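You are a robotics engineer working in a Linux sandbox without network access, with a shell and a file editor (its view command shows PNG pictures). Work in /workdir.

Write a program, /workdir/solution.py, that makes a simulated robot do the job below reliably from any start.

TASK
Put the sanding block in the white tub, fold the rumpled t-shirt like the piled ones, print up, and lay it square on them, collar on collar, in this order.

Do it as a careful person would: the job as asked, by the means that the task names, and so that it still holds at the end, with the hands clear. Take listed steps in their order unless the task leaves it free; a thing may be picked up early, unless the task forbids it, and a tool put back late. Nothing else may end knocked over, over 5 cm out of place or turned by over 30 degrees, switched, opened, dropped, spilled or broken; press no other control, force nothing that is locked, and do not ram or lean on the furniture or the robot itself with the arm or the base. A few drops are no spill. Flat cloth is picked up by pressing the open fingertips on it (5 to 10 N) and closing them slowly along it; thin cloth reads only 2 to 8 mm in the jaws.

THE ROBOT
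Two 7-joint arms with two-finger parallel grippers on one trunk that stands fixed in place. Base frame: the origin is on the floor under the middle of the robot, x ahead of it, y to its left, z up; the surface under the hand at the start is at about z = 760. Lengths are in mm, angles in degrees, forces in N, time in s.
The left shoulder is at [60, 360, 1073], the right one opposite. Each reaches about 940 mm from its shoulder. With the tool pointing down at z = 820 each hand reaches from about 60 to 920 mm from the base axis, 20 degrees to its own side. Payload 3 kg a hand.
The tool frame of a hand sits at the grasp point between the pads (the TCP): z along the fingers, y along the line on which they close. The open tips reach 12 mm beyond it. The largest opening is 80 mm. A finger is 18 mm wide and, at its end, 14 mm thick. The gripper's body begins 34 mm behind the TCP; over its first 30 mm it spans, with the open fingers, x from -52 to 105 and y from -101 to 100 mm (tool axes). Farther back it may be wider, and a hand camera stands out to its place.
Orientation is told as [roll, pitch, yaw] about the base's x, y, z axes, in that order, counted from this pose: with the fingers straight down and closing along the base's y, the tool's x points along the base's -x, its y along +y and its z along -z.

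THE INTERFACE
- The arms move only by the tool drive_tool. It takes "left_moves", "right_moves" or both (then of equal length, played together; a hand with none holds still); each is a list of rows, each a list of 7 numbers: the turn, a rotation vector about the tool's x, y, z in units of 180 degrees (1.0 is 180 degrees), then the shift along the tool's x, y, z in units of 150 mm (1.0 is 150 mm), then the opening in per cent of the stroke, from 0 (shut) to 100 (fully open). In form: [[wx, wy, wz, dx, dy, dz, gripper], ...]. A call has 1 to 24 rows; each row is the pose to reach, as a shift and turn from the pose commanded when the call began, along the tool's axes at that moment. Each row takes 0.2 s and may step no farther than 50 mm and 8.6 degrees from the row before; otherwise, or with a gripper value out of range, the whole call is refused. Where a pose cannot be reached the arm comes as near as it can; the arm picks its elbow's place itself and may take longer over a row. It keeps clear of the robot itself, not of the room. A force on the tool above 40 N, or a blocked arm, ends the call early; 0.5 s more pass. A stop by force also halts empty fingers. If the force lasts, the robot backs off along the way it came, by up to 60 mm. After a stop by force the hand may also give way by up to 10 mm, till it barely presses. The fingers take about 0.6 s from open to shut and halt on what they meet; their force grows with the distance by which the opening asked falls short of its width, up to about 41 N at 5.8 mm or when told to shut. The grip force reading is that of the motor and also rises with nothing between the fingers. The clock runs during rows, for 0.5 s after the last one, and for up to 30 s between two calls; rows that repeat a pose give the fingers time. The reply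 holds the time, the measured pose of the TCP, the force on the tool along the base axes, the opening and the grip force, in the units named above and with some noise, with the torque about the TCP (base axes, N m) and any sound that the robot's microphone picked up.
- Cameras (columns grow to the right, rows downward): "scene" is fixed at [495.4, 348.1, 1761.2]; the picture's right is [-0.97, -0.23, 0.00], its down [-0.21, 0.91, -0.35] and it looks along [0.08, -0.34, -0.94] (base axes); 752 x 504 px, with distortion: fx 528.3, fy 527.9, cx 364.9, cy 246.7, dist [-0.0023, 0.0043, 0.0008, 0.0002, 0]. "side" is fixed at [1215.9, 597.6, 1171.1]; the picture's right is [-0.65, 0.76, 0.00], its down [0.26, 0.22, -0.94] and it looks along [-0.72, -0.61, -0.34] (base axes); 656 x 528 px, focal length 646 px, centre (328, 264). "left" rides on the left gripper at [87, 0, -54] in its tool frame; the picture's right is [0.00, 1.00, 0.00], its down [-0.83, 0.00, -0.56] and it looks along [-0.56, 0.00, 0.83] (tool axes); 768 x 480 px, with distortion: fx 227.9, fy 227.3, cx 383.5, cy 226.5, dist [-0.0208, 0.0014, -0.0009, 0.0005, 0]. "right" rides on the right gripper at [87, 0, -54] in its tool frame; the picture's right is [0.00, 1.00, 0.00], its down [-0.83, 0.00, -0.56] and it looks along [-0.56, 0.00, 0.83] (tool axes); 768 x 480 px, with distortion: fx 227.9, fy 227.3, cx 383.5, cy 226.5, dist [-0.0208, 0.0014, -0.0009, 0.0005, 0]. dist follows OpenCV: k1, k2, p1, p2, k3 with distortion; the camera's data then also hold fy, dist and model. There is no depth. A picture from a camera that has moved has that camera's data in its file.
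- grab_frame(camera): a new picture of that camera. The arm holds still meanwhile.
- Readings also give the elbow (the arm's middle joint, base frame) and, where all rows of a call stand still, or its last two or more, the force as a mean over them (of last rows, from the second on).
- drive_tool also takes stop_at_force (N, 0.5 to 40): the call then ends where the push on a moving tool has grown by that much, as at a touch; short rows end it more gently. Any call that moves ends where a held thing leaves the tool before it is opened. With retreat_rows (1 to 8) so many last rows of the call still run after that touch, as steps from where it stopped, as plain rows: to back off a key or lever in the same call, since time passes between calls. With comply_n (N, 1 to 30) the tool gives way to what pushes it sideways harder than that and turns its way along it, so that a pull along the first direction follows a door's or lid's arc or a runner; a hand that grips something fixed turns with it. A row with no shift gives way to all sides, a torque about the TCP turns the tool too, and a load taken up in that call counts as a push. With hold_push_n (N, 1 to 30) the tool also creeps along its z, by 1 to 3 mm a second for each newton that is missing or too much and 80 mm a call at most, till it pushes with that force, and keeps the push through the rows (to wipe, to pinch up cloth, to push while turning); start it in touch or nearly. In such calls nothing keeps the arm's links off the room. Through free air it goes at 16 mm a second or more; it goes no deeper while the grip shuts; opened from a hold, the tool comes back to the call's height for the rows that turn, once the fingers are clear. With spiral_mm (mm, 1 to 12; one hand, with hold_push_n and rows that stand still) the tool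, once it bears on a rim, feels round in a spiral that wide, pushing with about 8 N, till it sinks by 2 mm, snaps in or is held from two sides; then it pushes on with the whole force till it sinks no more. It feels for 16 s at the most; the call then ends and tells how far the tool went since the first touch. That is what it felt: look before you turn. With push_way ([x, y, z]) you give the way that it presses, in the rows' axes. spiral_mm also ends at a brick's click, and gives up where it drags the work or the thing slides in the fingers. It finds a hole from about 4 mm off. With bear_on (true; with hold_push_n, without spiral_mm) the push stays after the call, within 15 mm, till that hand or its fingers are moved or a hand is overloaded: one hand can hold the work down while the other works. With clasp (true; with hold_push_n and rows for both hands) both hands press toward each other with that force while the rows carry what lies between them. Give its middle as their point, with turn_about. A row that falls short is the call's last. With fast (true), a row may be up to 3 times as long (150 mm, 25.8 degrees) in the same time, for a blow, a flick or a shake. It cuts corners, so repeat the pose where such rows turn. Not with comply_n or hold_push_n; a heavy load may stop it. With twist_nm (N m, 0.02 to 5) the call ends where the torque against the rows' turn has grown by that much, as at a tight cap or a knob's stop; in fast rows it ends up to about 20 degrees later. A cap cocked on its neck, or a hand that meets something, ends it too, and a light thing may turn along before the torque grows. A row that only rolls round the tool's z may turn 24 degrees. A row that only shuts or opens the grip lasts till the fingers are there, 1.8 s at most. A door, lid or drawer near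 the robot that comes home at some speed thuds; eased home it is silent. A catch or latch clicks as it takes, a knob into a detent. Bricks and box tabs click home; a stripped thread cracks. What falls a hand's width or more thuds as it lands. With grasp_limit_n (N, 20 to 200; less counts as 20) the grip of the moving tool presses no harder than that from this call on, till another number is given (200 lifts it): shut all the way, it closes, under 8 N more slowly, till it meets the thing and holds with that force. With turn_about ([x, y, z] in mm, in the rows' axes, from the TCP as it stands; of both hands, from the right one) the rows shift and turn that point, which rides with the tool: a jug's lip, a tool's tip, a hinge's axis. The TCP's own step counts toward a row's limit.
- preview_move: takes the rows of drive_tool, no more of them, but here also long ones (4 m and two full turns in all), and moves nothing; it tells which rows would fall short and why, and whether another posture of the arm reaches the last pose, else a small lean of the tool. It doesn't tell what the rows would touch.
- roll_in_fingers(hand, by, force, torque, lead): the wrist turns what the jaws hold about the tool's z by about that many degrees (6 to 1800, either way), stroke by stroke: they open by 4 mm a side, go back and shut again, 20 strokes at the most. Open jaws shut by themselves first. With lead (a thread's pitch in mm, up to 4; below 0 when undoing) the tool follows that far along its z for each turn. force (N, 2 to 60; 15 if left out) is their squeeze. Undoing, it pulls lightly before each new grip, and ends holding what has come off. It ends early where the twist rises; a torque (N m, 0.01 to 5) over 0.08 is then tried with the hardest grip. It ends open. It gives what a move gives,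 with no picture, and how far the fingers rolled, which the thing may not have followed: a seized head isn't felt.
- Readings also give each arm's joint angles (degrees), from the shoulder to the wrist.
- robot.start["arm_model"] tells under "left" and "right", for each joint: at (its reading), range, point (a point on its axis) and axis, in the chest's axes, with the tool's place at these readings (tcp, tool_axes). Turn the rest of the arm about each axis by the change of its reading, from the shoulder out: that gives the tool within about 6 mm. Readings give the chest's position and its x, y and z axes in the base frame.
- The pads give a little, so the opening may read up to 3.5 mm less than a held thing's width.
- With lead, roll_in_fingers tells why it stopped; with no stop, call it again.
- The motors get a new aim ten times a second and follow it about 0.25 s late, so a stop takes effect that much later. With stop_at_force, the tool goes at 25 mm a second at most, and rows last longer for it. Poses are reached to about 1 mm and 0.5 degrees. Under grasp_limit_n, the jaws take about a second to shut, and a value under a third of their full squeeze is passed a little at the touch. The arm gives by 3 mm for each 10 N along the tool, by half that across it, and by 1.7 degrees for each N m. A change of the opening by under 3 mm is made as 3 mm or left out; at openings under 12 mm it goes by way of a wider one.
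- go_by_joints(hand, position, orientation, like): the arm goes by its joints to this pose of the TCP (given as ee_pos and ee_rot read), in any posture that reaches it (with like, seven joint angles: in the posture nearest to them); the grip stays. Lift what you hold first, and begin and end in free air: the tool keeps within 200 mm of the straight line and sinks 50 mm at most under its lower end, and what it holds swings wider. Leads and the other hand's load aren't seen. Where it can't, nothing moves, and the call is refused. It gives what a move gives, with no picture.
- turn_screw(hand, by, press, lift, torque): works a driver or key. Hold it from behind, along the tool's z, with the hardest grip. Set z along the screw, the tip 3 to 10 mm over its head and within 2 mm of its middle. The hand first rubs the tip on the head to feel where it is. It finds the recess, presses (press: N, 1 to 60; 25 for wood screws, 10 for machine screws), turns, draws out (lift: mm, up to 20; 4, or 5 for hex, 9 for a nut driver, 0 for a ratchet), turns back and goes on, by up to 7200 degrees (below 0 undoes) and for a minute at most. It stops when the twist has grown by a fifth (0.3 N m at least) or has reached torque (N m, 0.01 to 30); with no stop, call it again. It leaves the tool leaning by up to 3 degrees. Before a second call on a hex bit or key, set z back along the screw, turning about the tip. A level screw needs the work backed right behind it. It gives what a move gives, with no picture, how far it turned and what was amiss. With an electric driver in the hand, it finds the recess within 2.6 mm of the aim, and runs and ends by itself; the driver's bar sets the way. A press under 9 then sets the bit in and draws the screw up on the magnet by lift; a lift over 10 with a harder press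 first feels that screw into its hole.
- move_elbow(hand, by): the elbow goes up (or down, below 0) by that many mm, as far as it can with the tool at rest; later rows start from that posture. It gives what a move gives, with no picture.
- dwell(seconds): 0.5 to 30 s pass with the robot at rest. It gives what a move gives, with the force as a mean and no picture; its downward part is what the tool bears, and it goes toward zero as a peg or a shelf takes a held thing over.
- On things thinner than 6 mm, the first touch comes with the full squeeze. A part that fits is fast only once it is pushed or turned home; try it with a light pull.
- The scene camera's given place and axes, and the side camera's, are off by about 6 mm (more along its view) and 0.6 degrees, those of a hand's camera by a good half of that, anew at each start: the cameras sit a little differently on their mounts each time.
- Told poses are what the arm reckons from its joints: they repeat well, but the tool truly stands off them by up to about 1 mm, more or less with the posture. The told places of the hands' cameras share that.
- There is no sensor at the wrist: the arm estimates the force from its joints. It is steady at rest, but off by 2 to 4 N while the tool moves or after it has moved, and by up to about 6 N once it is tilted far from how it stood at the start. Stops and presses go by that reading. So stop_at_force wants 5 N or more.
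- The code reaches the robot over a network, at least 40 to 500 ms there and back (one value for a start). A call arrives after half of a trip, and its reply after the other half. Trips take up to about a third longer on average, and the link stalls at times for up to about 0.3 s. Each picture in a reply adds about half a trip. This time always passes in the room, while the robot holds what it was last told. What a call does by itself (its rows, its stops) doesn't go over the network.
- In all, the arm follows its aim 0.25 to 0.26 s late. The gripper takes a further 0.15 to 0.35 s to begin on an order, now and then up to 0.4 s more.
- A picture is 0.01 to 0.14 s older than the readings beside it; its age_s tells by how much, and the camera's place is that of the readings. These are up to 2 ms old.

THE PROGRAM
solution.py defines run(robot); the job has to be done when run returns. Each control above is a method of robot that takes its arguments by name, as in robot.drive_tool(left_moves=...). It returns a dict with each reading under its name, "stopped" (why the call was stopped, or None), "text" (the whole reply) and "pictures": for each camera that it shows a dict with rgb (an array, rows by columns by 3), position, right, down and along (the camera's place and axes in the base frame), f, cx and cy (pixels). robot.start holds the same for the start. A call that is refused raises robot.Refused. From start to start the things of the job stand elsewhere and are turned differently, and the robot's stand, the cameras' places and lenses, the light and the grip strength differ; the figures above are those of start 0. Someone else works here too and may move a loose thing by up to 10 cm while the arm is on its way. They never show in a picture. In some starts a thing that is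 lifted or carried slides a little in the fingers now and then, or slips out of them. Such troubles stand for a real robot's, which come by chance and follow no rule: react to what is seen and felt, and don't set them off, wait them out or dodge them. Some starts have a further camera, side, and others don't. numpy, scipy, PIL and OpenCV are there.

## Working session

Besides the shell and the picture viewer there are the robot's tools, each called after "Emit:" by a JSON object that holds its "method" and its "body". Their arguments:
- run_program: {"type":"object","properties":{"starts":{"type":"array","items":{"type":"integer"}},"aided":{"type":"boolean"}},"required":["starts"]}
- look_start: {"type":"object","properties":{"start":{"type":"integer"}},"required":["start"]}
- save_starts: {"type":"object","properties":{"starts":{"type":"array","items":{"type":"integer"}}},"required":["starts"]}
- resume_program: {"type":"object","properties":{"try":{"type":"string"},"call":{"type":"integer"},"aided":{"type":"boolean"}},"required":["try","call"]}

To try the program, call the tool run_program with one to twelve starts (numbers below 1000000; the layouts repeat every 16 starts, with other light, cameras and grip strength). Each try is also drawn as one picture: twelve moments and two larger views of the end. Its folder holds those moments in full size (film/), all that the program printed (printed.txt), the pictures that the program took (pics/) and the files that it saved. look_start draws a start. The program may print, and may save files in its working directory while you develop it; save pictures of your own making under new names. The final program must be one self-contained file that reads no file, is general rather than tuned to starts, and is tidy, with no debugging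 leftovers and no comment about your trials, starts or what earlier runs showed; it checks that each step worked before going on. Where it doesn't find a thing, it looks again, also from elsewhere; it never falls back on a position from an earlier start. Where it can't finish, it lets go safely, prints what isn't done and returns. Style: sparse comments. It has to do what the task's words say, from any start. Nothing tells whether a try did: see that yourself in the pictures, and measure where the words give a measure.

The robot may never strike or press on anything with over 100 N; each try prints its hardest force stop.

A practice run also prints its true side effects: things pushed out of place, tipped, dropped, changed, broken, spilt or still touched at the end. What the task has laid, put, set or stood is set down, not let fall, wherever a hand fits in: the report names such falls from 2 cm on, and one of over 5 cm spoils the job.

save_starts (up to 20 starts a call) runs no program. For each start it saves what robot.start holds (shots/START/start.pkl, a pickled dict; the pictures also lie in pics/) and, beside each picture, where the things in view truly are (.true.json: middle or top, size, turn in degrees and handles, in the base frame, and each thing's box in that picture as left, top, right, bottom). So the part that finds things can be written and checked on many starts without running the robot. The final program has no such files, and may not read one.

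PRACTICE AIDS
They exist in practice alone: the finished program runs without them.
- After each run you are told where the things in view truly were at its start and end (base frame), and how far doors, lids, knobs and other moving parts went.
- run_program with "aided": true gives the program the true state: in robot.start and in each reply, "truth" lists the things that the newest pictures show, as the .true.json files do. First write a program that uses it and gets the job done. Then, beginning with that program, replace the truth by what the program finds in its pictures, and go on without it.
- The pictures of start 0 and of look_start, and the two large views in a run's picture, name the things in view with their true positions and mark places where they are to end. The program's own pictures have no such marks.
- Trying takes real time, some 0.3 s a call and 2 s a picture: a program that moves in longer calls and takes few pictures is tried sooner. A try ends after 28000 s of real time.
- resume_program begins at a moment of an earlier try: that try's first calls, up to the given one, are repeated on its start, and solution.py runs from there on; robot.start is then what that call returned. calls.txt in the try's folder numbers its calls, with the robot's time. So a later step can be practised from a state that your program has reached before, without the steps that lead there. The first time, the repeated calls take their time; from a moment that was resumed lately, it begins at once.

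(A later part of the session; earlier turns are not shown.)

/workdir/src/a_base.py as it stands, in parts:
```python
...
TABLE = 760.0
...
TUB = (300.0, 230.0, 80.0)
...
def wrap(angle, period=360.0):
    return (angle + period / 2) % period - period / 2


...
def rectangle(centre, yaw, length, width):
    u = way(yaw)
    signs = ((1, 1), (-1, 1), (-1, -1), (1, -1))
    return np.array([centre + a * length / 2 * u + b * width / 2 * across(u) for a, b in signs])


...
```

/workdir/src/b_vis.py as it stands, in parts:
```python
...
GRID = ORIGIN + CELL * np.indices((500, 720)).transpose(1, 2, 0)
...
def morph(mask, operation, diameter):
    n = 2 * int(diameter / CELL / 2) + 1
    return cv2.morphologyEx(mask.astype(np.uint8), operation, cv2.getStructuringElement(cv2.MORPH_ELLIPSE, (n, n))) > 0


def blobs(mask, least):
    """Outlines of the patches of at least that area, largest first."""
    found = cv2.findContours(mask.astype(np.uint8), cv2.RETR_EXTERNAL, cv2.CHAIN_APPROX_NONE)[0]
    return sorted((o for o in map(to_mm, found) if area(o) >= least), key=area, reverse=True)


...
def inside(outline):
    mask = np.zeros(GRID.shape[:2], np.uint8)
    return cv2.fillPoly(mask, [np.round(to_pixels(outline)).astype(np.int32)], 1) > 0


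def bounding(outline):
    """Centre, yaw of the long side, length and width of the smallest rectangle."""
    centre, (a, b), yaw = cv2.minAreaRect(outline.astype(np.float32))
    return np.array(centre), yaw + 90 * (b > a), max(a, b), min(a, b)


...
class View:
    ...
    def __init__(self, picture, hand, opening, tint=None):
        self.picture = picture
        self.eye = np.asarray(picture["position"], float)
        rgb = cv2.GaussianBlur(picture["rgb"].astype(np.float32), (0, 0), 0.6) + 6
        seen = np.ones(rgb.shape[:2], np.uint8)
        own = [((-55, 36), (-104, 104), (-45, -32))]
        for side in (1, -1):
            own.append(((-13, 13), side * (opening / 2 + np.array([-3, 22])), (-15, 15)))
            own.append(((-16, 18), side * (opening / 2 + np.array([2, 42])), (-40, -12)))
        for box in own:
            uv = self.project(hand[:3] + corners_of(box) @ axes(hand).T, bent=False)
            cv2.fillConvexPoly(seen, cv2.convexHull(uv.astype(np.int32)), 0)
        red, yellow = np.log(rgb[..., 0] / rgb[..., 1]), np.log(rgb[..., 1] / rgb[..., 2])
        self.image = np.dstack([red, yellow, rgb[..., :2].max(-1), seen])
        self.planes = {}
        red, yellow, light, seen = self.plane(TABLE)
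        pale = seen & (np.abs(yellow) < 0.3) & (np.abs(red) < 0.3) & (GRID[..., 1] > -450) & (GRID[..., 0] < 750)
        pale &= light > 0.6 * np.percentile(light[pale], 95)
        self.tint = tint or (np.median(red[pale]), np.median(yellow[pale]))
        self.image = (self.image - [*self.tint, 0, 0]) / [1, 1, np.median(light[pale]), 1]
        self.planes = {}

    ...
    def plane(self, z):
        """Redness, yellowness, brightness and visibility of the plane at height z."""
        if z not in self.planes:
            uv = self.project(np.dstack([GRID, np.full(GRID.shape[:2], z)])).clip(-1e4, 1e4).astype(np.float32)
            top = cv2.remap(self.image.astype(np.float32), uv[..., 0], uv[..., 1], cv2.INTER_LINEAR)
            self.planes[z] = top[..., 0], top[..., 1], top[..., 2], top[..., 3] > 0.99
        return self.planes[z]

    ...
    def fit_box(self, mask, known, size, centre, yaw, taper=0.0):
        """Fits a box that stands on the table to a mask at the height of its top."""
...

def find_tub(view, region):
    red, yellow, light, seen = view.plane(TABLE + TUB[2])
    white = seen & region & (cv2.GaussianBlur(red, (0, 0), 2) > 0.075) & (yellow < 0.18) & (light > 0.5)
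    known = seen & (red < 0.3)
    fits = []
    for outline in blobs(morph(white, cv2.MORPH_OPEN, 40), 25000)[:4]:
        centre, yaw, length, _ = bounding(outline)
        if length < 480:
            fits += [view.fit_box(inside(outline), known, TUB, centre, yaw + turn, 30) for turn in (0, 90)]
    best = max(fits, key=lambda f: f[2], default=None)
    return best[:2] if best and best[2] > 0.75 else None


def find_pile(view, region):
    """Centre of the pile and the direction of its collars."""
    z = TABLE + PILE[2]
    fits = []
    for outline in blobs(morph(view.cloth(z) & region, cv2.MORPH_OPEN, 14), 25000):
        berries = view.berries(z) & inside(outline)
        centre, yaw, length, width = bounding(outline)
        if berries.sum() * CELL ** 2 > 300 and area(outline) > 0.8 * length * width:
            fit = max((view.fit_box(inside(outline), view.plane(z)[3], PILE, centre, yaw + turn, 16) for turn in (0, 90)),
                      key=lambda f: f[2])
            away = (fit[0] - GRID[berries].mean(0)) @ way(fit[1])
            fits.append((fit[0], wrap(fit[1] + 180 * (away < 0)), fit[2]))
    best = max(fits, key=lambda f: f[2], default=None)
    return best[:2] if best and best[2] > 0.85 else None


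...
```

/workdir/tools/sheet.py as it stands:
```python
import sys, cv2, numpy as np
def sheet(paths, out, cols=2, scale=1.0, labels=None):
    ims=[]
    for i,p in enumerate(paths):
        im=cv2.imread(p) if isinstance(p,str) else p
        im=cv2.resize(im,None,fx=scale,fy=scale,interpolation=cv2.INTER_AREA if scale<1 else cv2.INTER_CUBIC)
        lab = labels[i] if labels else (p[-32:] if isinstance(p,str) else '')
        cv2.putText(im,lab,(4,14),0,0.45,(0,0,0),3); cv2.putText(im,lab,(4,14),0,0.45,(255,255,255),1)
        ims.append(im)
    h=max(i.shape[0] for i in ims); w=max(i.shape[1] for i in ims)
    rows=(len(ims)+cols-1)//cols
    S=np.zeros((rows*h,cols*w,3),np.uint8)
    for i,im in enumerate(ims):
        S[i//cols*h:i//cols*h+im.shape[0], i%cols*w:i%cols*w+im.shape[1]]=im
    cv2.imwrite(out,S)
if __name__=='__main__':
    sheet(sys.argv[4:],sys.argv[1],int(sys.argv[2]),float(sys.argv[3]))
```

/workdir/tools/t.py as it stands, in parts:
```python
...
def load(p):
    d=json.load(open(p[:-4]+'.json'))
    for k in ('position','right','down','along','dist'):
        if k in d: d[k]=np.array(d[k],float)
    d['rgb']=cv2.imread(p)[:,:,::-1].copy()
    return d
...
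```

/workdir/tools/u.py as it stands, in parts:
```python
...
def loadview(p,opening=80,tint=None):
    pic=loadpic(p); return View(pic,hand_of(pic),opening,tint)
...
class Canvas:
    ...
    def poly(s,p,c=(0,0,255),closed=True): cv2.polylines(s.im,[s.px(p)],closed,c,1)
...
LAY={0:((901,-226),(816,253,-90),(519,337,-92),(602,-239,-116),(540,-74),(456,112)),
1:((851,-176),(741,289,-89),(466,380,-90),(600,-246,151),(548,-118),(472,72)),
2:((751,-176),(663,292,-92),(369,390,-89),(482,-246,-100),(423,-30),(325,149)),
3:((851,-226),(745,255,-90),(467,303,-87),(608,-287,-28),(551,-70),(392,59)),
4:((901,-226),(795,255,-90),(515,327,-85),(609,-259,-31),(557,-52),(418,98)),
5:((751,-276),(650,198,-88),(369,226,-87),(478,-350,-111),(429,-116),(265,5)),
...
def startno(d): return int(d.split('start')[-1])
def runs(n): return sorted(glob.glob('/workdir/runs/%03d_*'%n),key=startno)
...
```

View /workdir/view/a.png

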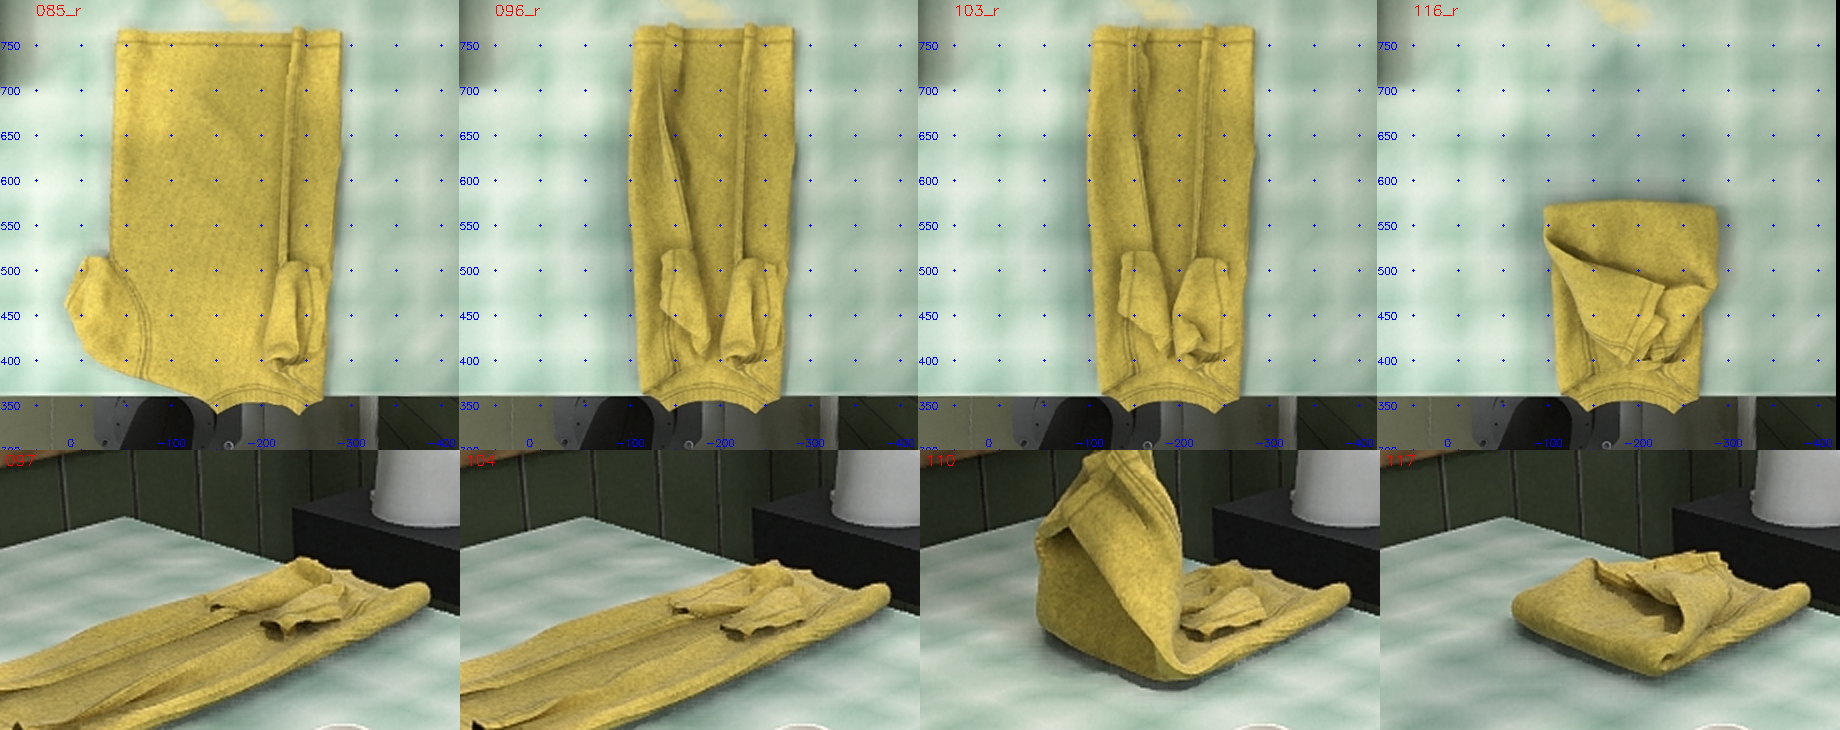

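```bash
cd /workdir; cat > /tmp/a.py <<'E'
exec(open('/workdir/tools/u.py').read())
ims=[];ms=[]
for d,n,op in (('019_start13','002_left',80),('019_start0','026_left',52),('019_start9','025_left',52),('019_start15','012_left',52)):
    L=LAY[startno(d)%16]; tx,ty,ta=L[1]
    t=loadview('runs/%s/pics/002_left.png'%d).tint
    v=loadview('runs/%s/pics/%s.png'%(d,n),op,t)
    c=Canvas(v.picture,tx-260,tx+220,ty-240,ty+240,840,0.9)
    c.poly(rectangle(np.array([tx,ty]),ta,300,230))
    red, yellow, light, seen = v.plane(840)
    white = seen & (cv2.GaussianBlur(red, (0, 0), 2) > 0.075) & (yellow < 0.18) & (light > 0.5)
    for o in blobs(morph(white,cv2.MORPH_OPEN,40),3000): c.poly(o,(255,0,0))
    for o in blobs(~seen,3000): c.poly(o,(0,255,0))
    ims.append(c.im); ms.append(cv2.resize(v.picture['rgb'][:,:,::-1],(432,270)))
cv2.imwrite('view/a.png',np.vstack([np.hstack(ims),np.hstack(ms)]))
E
python3 /tmp/a.py
```

```text
(no output)
```

View /workdir/view/a.png

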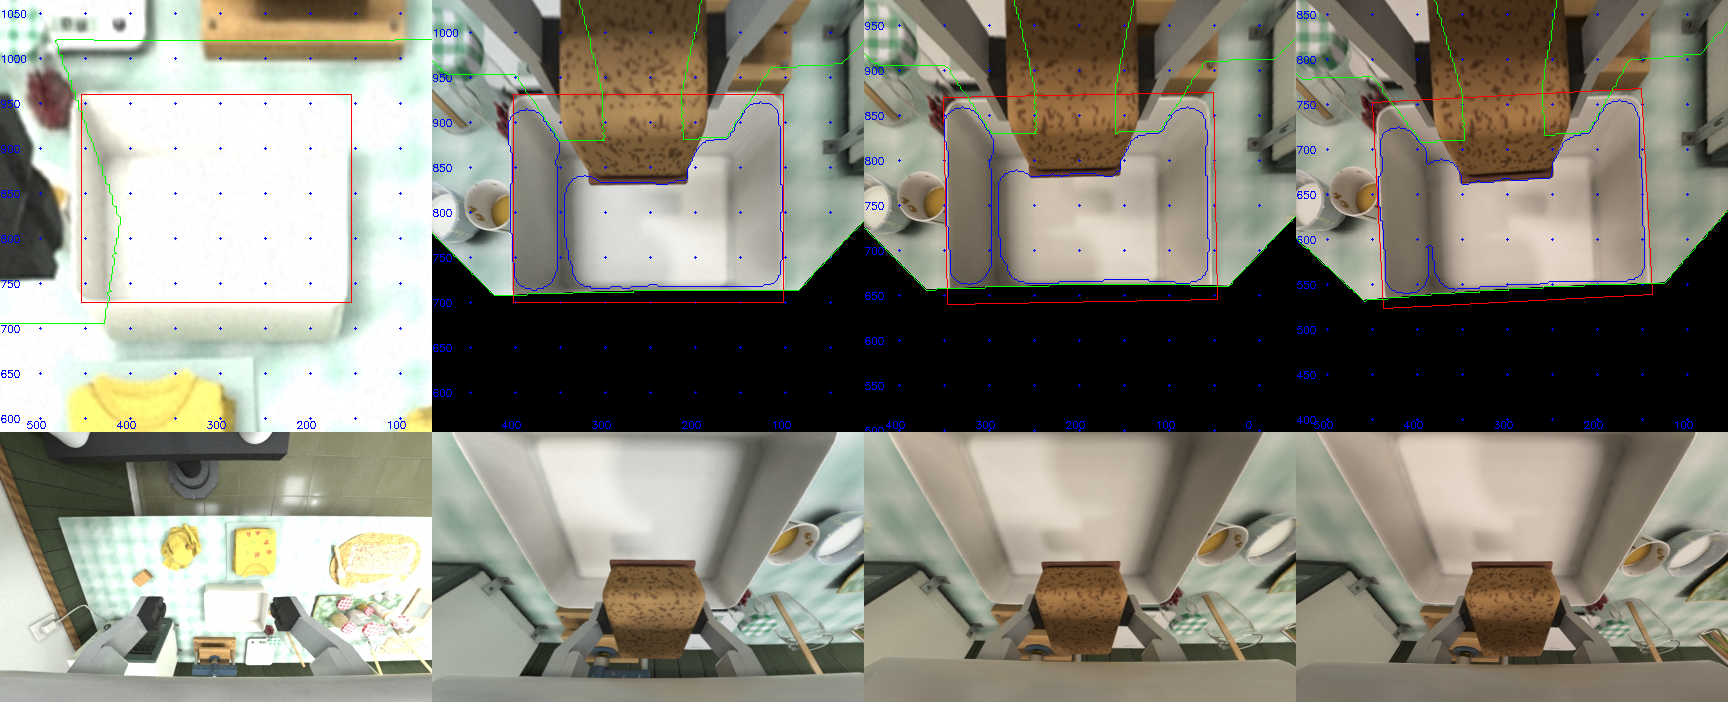

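```bash
cd /workdir; python3 - <<'E'
import cv2,glob,os,numpy as np
for d in sorted(glob.glob('runs/019_*'))+sorted(glob.glob('runs/018_*')):
    out=[]
    for f in sorted(glob.glob(d+'/pics/*_[lr]*t.png'))[:10]:
        im=cv2.imread(f); g=im.mean(2)
        out.append('%s%s:%d/%d'%(os.path.basename(f)[1:3],os.path.basename(f)[4],g.mean(),100*(im[...,1]>252).mean()))
    print(d[5:],*out)
E
```

```text
019_start0 00l:156/0 00r:139/0 02l:141/3 03r:128/0 06r:147/0 17r:119/0 20l:124/0 26l:151/0 33l:177/8 36r:132/0
019_start13 00l:154/9 00r:129/0 02l:166/21 03r:129/0 05l:157/13 06r:139/0 09l:152/11 10r:145/1
019_start15 00l:133/0 00r:105/0 02l:120/0 03r:111/0 06l:121/0 12l:134/0 20l:151/0 22l:113/0 25l:102/0 26r:111/0
019_start2 00l:155/0 00r:144/0 02l:151/1 03r:147/0 06l:151/0 12l:165/0 19l:171/0 22l:135/0 25l:137/0 26r:127/0
019_start5 00l:154/0 00r:132/0 02l:138/0 03r:143/0 06r:137/0 14r:146/0 17l:120/0 20l:107/0 27l:145/0 34l:155/0
019_start9 00l:135/0 00r:116/0 02l:127/0 03r:119/0 06r:130/0 16r:102/0 19l:113/0 25l:139/0 33l:148/0 35r:112/0
018_start24 00l:138/0 00r:143/0 02l:144/0 03r:135/0
018_start25 00l:141/0 00r:147/0 02l:128/0 03r:134/0
018_start26 00l:165/3 00r:125/0 02l:137/0 03r:132/0
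018_start27 00l:143/0 00r:145/1 02l:129/0 03r:134/0
018_start28 00l:138/0 00r:140/1 02l:120/0 03r:128/0
018_start29 00l:148/0 00r:135/0 02l:114/0 03r:132/0
018_start30 00l:124/0 00r:131/0 02l:111/0 03r:125/0
018_start31 00l:169/8 00r:131/0 02l:139/0 03r:133/0
```

Emit:
{"method": "save_starts", "body": {"starts": [100,101,102,103,104,105,106,107,108,109,110,111,112,113,114,115,116,117,118,119]}}

```text
shots/100: start.pkl, pics/000_scene.true.json, pics/000_right.true.json, pics/000_left.true.json, pics/000_side.true.json
shots/101: start.pkl, pics/000_scene.true.json, pics/000_right.true.json, pics/000_left.true.json, pics/000_side.true.json
shots/102: start.pkl, pics/000_scene.true.json, pics/000_right.true.json, pics/000_left.true.json, pics/000_side.true.json
shots/103: start.pkl, pics/000_scene.true.json, pics/000_right.true.json, pics/000_left.true.json, pics/000_side.true.json
shots/104: start.pkl, pics/000_scene.true.json, pics/000_right.true.json, pics/000_left.true.json, pics/000_side.true.json
shots/105: start.pkl, pics/000_scene.true.json, pics/000_right.true.json, pics/000_left.true.json, pics/000_side.true.json
shots/106: start.pkl, pics/000_scene.true.json, pics/000_right.true.json, pics/000_left.true.json, pics/000_side.true.json
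shots/107: start.pkl, pics/000_scene.true.json, pics/000_right.true.json, pics/000_left.true.json, pics/000_side.true.json
shots/108: start.pkl, pics/000_scene.true.json, pics/000_right.true.json, pics/000_left.true.json, pics/000_side.true.json
shots/109: start.pkl, pics/000_scene.true.json, pics/000_right.true.json, pics/000_left.true.json, pics/000_side.true.json
shots/110: start.pkl, pics/000_scene.true.json, pics/000_right.true.json, pics/000_left.true.json, pics/000_side.true.json
shots/111: start.pkl, pics/000_scene.true.json, pics/000_right.true.json, pics/000_left.true.json, pics/000_side.true.json
shots/112: start.pkl, pics/000_scene.true.json, pics/000_right.true.json, pics/000_left.true.json, pics/000_side.true.json
shots/113: start.pkl, pics/000_scene.true.json, pics/000_right.true.json, pics/000_left.true.json, pics/000_side.true.json
shots/114: start.pkl, pics/000_scene.true.json, pics/000_right.true.json, pics/000_left.true.json, pics/000_side.true.json
shots/115: start.pkl, pics/000_scene.true.json, pics/000_right.true.json, pics/000_left.true.json, pics/000_side.true.json
shots/116: start.pkl, pics/000_scene.true.json, pics/000_right.true.json, pics/000_left.true.json, pics/000_side.true.json
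shots/117: start.pkl, pics/000_scene.true.json, pics/000_right.true.json, pics/000_left.true.json, pics/000_side.true.json
shots/118: start.pkl, pics/000_scene.true.json, pics/000_right.true.json, pics/000_left.true.json, pics/000_side.true.json
shots/119: start.pkl, pics/000_scene.true.json, pics/000_right.true.json, pics/000_left.true.json, pics/000_side.true.json
```

```bash
cd /workdir; ls shots; ls shots/13 shots/13/pics; python3 -c "
import json;print(json.load(open('shots/13/pics/000_left.true.json')))" | cut -c1-1200
```

```text
0
1
10
100
101
102
103
104
105
106
107
108
109
11
110
111
112
113
114
115
116
117
118
119
12
13
14
15
2
3
4
5
6
7
8
9
shots/13:
pics
start.pkl

shots/13/pics:
000_left.json
000_left.png
000_left.true.json
000_right.json
000_right.png
000_right.true.json
000_scene.json
000_scene.png
000_scene.true.json
000_side.json
000_side.png
000_side.true.json
{'time_s': 0.0, 'things': [{'name': 'sanding block', 'centre': [696.0, -160.0, 774.0], 'size': [85.0, 55.0, 29.0], 'yaw': 127.0, 'tilt': 0, 'foot_top_z': [760.0, 789.0], 'box': [172, 235, 223, 276]}, {'name': 'shirt tub', 'top': [845.0, 305.0, 764.0], 'size': [294.0, 224.0], 'yaw': -90.0}, {'name': 'yellow t-shirt', 'centre': [543.0, 49.0, 792.0], 'corners': [[651.0, 36.0, 762.0], [447.0, 123.0, 763.0], [432.0, 69.0, 763.0], [623.0, -50.0, 768.0]], 'top_z': 871.0, 'own_corners': [[469.0, 21.0, 761.0], [536.0, 50.0, 761.0], [619.0, -31.0, 761.0], [468.0, 107.0, 761.0]], 'lies_open': 0.2, 'neck': [630.0, 52.0, 765.0], 'box': [221, 117, 329, 247]}, {'name': 'folded yellow t-shirt', 'centre': [567.0, 382.0, 800.0], 'size': [189.0, 229.0, 21.0], 'yaw': -87.0, 'tilt': 0, 'foot_top_z': [790.0, 811.0], 'box': [416, 138, 543, 260]}, {'name': 'folded yellow t-shirt', 'centre': [568.0, 375.0, 779.0], 'size':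 [189.0, 229.0, 21.0], 'yaw': -89.0, 'tilt': 0, 'foot_top_z': [767.0, 791.0], 'box': [409, 130, 534, 244]}, {'name': 'shirt pile board', 'centre': [566.0, 377.0, 764.0], 'size': [240.0, 280.0, 9.0], 'yaw': -88.0, 'tilt': 0, 'foot_top_z': [760.0, 769.0], 'box': [395, 108, 564, 260]}, {'name
```

```bash
cd /workdir; python3 - <<'E'
p='src/b_vis.py'; s=open(p).read()
old=s[s.index('def find_tub'):s.index('def find_pile')]
new='''def find_tub(view, region):
    """Centre and yaw of the tub, which is whiter than the tablecloth."""
    red, yellow, light, seen = view.plane(TABLE + TUB[2])
    known = seen & (red < 0.3) & (yellow < 0.4)
    fits = []
    for level in (0.075, 0.055, 0.1):
        white = known & region & (cv2.GaussianBlur(red, (0, 0), 2) > level) & (yellow < 0.2) & (light > 0.35)
        white = morph(morph(morph(white, cv2.MORPH_OPEN, 14), cv2.MORPH_CLOSE, 14), cv2.MORPH_OPEN, 50)
        for outline in blobs(white, 25000)[:4]:
            centre, yaw, length, _ = bounding(outline)
            if length < 480:
                fits += [view.fit_box(inside(outline), known, TUB, centre, yaw + turn, 30) for turn in (0, 90)]
        if any(f[2] > 0.92 for f in fits):
            break
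    best = max(fits, key=lambda f: f[2], default=None)
    if best: print("tubfit %.2f" % best[2], end=" ")  #DEV
    return best[:2] if best and best[2] > 0.82 else None


'''
s=s.replace(old,new)
s=s.replace('''        pale &= light > 0.6 * np.percentile(light[pale], 95)
''','''        pale &= (light > 0.6 * np.percentile(light[pale], 95)) & (light < 252)
''')
open(p,'w').write(s)
E
cat > /tmp/a.py <<'E'
exec(open('/workdir/tools/u.py').read())
fs=[(int(d.split('/')[1]),d+'/pics/000_left.png') for d in sorted(glob.glob('shots/*'))]
fs+=[(startno(d),d+'/pics/002_left.png') for d in runs(18)+runs(19)]
for n,f in fs:
    L=LAY[n%16]; v=loadview(f)
    region=(GRID[...,0]>L[0][0]-545)&(GRID[...,0]<L[0][0]+100)&(GRID[...,1]>L[0][1]+108)
    t=find_tub(v,region); p=find_pile(v,region)
    print(n,f[-12:-9],'sat%d'%(100*(v.picture['rgb'][...,1]>252).mean()),np.round(v.tint,2),t and (np.round(t[0]-L[1][:2]).tolist(),round(wrap(t[1]-L[1][2],180))),'|',p and (np.round(p[0]-L[2][:2]).tolist(),round(wrap(p[1]-L[2][2]-90))))
E
python3 /tmp/a.py
```

```text
tubfit 0.91 0 000 sat0 [-0.1  0.1] ([10.0, 5.0], -1) | ([-10.0, -2.0], 0)
tubfit 0.87 1 000 sat0 [-0.   0.1] ([-8.0, 11.0], 0) | ([-12.0, -3.0], 0)
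tubfit 0.97 10 000 sat0 [-0.1  0. ] ([-9.0, 6.0], 0) | None
tubfit 0.94 100 000 sat0 [-0.1  0.1] ([13.0, -1.0], 2) | ([-18.0, -11.0], 0)
tubfit 0.94 101 000 sat0 [-0.1  0.1] ([-5.0, 3.0], -2) | None
tubfit 0.95 102 000 sat0 [-0.1  0.1] ([-4.0, -1.0], 0) | None
tubfit 0.95 103 000 sat1 [-0.1  0.1] ([-9.0, 3.0], 1) | None
tubfit 0.93 104 000 sat0 [-0.1  0.1] ([4.0, 2.0], -2) | None
tubfit 0.92 105 000 sat0 [-0.1  0. ] ([-9.0, 9.0], 0) | None
tubfit 0.97 106 000 sat0 [-0.1  0. ] ([-4.0, 3.0], 0) | None
tubfit 0.96 107 000 sat0 [-0.1  0. ] ([4.0, -0.0], 0) | None
tubfit 0.92 108 000 sat1 [-0.1  0.1] ([18.0, 7.0], 1) | ([-9.0, -6.0], 1)
tubfit 0.88 109 000 sat0 [-0.1  0.1] ([24.0, -1.0], 5) | ([-7.0, -4.0], 2)
tubfit 0.95 11 000 sat0 [-0.1  0.1] ([-4.0, -4.0], 0) | ([-13.0, -8.0], 1)
tubfit 0.94 110 000 sat3 [-0.1  0.1] ([-5.0, 3.0], 2) | ([-11.0, 0.0], -1)
tubfit 0.93 111 000 sat0 [-0.1  0.1] ([-5.0, 6.0], -1) | None
tubfit 0.96 112 000 sat1 [-0.1  0.1] ([1.0, 2.0], 2) | ([-10.0, -6.0], 2)
tubfit 0.94 113 000 sat0 [-0.1  0.1] ([1.0, -2.0], -1) | None
tubfit 0.93 114 000 sat0 [-0.1  0. ] ([6.0, 7.0], 0) | None
tubfit 0.96 115 000 sat8 [-0.1  0. ] ([5.0, -1.0], 0) | ([-11.0, -5.0], -2)
tubfit 0.92 116 000 sat12 [-0.1  0.1] ([19.0, 0.0], 1) | ([-7.0, -10.0], -2)
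tubfit 0.93 117 000 sat0 [-0.1  0.1] ([-1.0, -1.0], 0) | None
tubfit 0.93 118 000 sat23 [-0.1  0.1] ([16.0, -2.0], 0) | ([-9.0, -10.0], -3)
tubfit 0.94 119 000 sat1 [-0.1  0.1] ([-6.0, -1.0], -2) | None
tubfit 0.92 12 000 sat2 [-0.1  0.1] ([-4.0, 0.0], 0) | ([-11.0, -3.0], -2)
tubfit 0.89 13 000 sat9 [-0.1  0.1] ([8.0, 3.0], -1) | ([-22.0, 0.0], -1)
tubfit 0.95 14 000 sat0 [-0.1  0. ] ([1.0, -0.0], 0) | ([-13.0, -3.0], 0)
tubfit 0.95 15 000 sat0 [-0.   0.1] ([-11.0, 3.0], -1) | None
tubfit 0.93 2 000 sat0 [-0.1  0.1] ([-0.0, 5.0], 1) | None
tubfit 0.94 3 000 sat0 [-0.1  0.1] ([2.0, -1.0], -1) | ([-9.0, -7.0], 0)
tubfit 0.93 4 000 sat0 [-0.1  0.1] ([4.0, 1.0], 0) | ([-14.0, -11.0], -4)
tubfit 0.95 5 000 sat0 [-0.1  0.1] ([-9.0, 3.0], 1) | None
tubfit 0.93 6 000 sat0 [-0.   0.1] ([-1.0, 5.0], 0) | None
tubfit 0.95 7 000 sat0 [-0.2  0.1] ([-2.0, 0.0], -1) | ([-7.0, -7.0], -1)
tubfit 0.95 8 000 sat0 [-0.1  0.1] ([-3.0, 5.0], 0) | None
tubfit 0.94 9 000 sat0 [-0.   0.1] ([-5.0, 6.0], 0) | None
tubfit 0.97 24 002 sat0 [-0.1  0.1] ([-1.0, -4.0], 0) | ([-3.0, -9.0], -1)
tubfit 0.97 25 002 sat0 [-0.1  0.1] ([13.0, -7.0], 0) | ([-3.0, -2.0], -2)
tubfit 0.96 26 002 sat0 [-0.1  0.1] ([2.0, -5.0], 0) | ([-2.0, -10.0], 0)
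tubfit 0.97 27 002 sat0 [-0.1  0.1] ([12.0, -1.0], 2) | ([-5.0, -3.0], 0)
28 002 sat0 [-0.1  0.1] None | ([-14.0, -4.0], -2)
tubfit 0.53 29 002 sat0 [-0.2  0. ] None | ([-10.0, -9.0], -3)
tubfit 0.56 30 002 sat0 [-0.1  0.1] None | ([-14.0, -2.0], 0)
tubfit 0.93 31 002 sat0 [-0.1  0.1] ([-7.0, 7.0], 0) | ([-2.0, -7.0], 1)
tubfit 0.96 0 002 sat3 [-0.1  0.1] ([2.0, 2.0], 2) | ([-11.0, -3.0], -1)
tubfit 0.96 2 002 sat1 [-0.1  0.1] ([-5.0, 3.0], 1) | ([-3.0, -7.0], -1)
tubfit 0.96 5 002 sat0 [-0.1  0.1] ([-16.0, 4.0], 0) | ([-15.0, -1.0], 0)
tubfit 0.93 9 002 sat0 [-0.   0.1] ([-8.0, 4.0], 0) | ([-9.0, 1.0], -1)
tubfit 0.92 13 002 sat21 [-0.1  0.1] ([-1.0, 11.0], 1) | ([-18.0, 2.0], -1)
tubfit 0.95 15 002 sat0 [-0.   0.1] ([-9.0, 4.0], -1) | ([-9.0, -6.0], 0)
```

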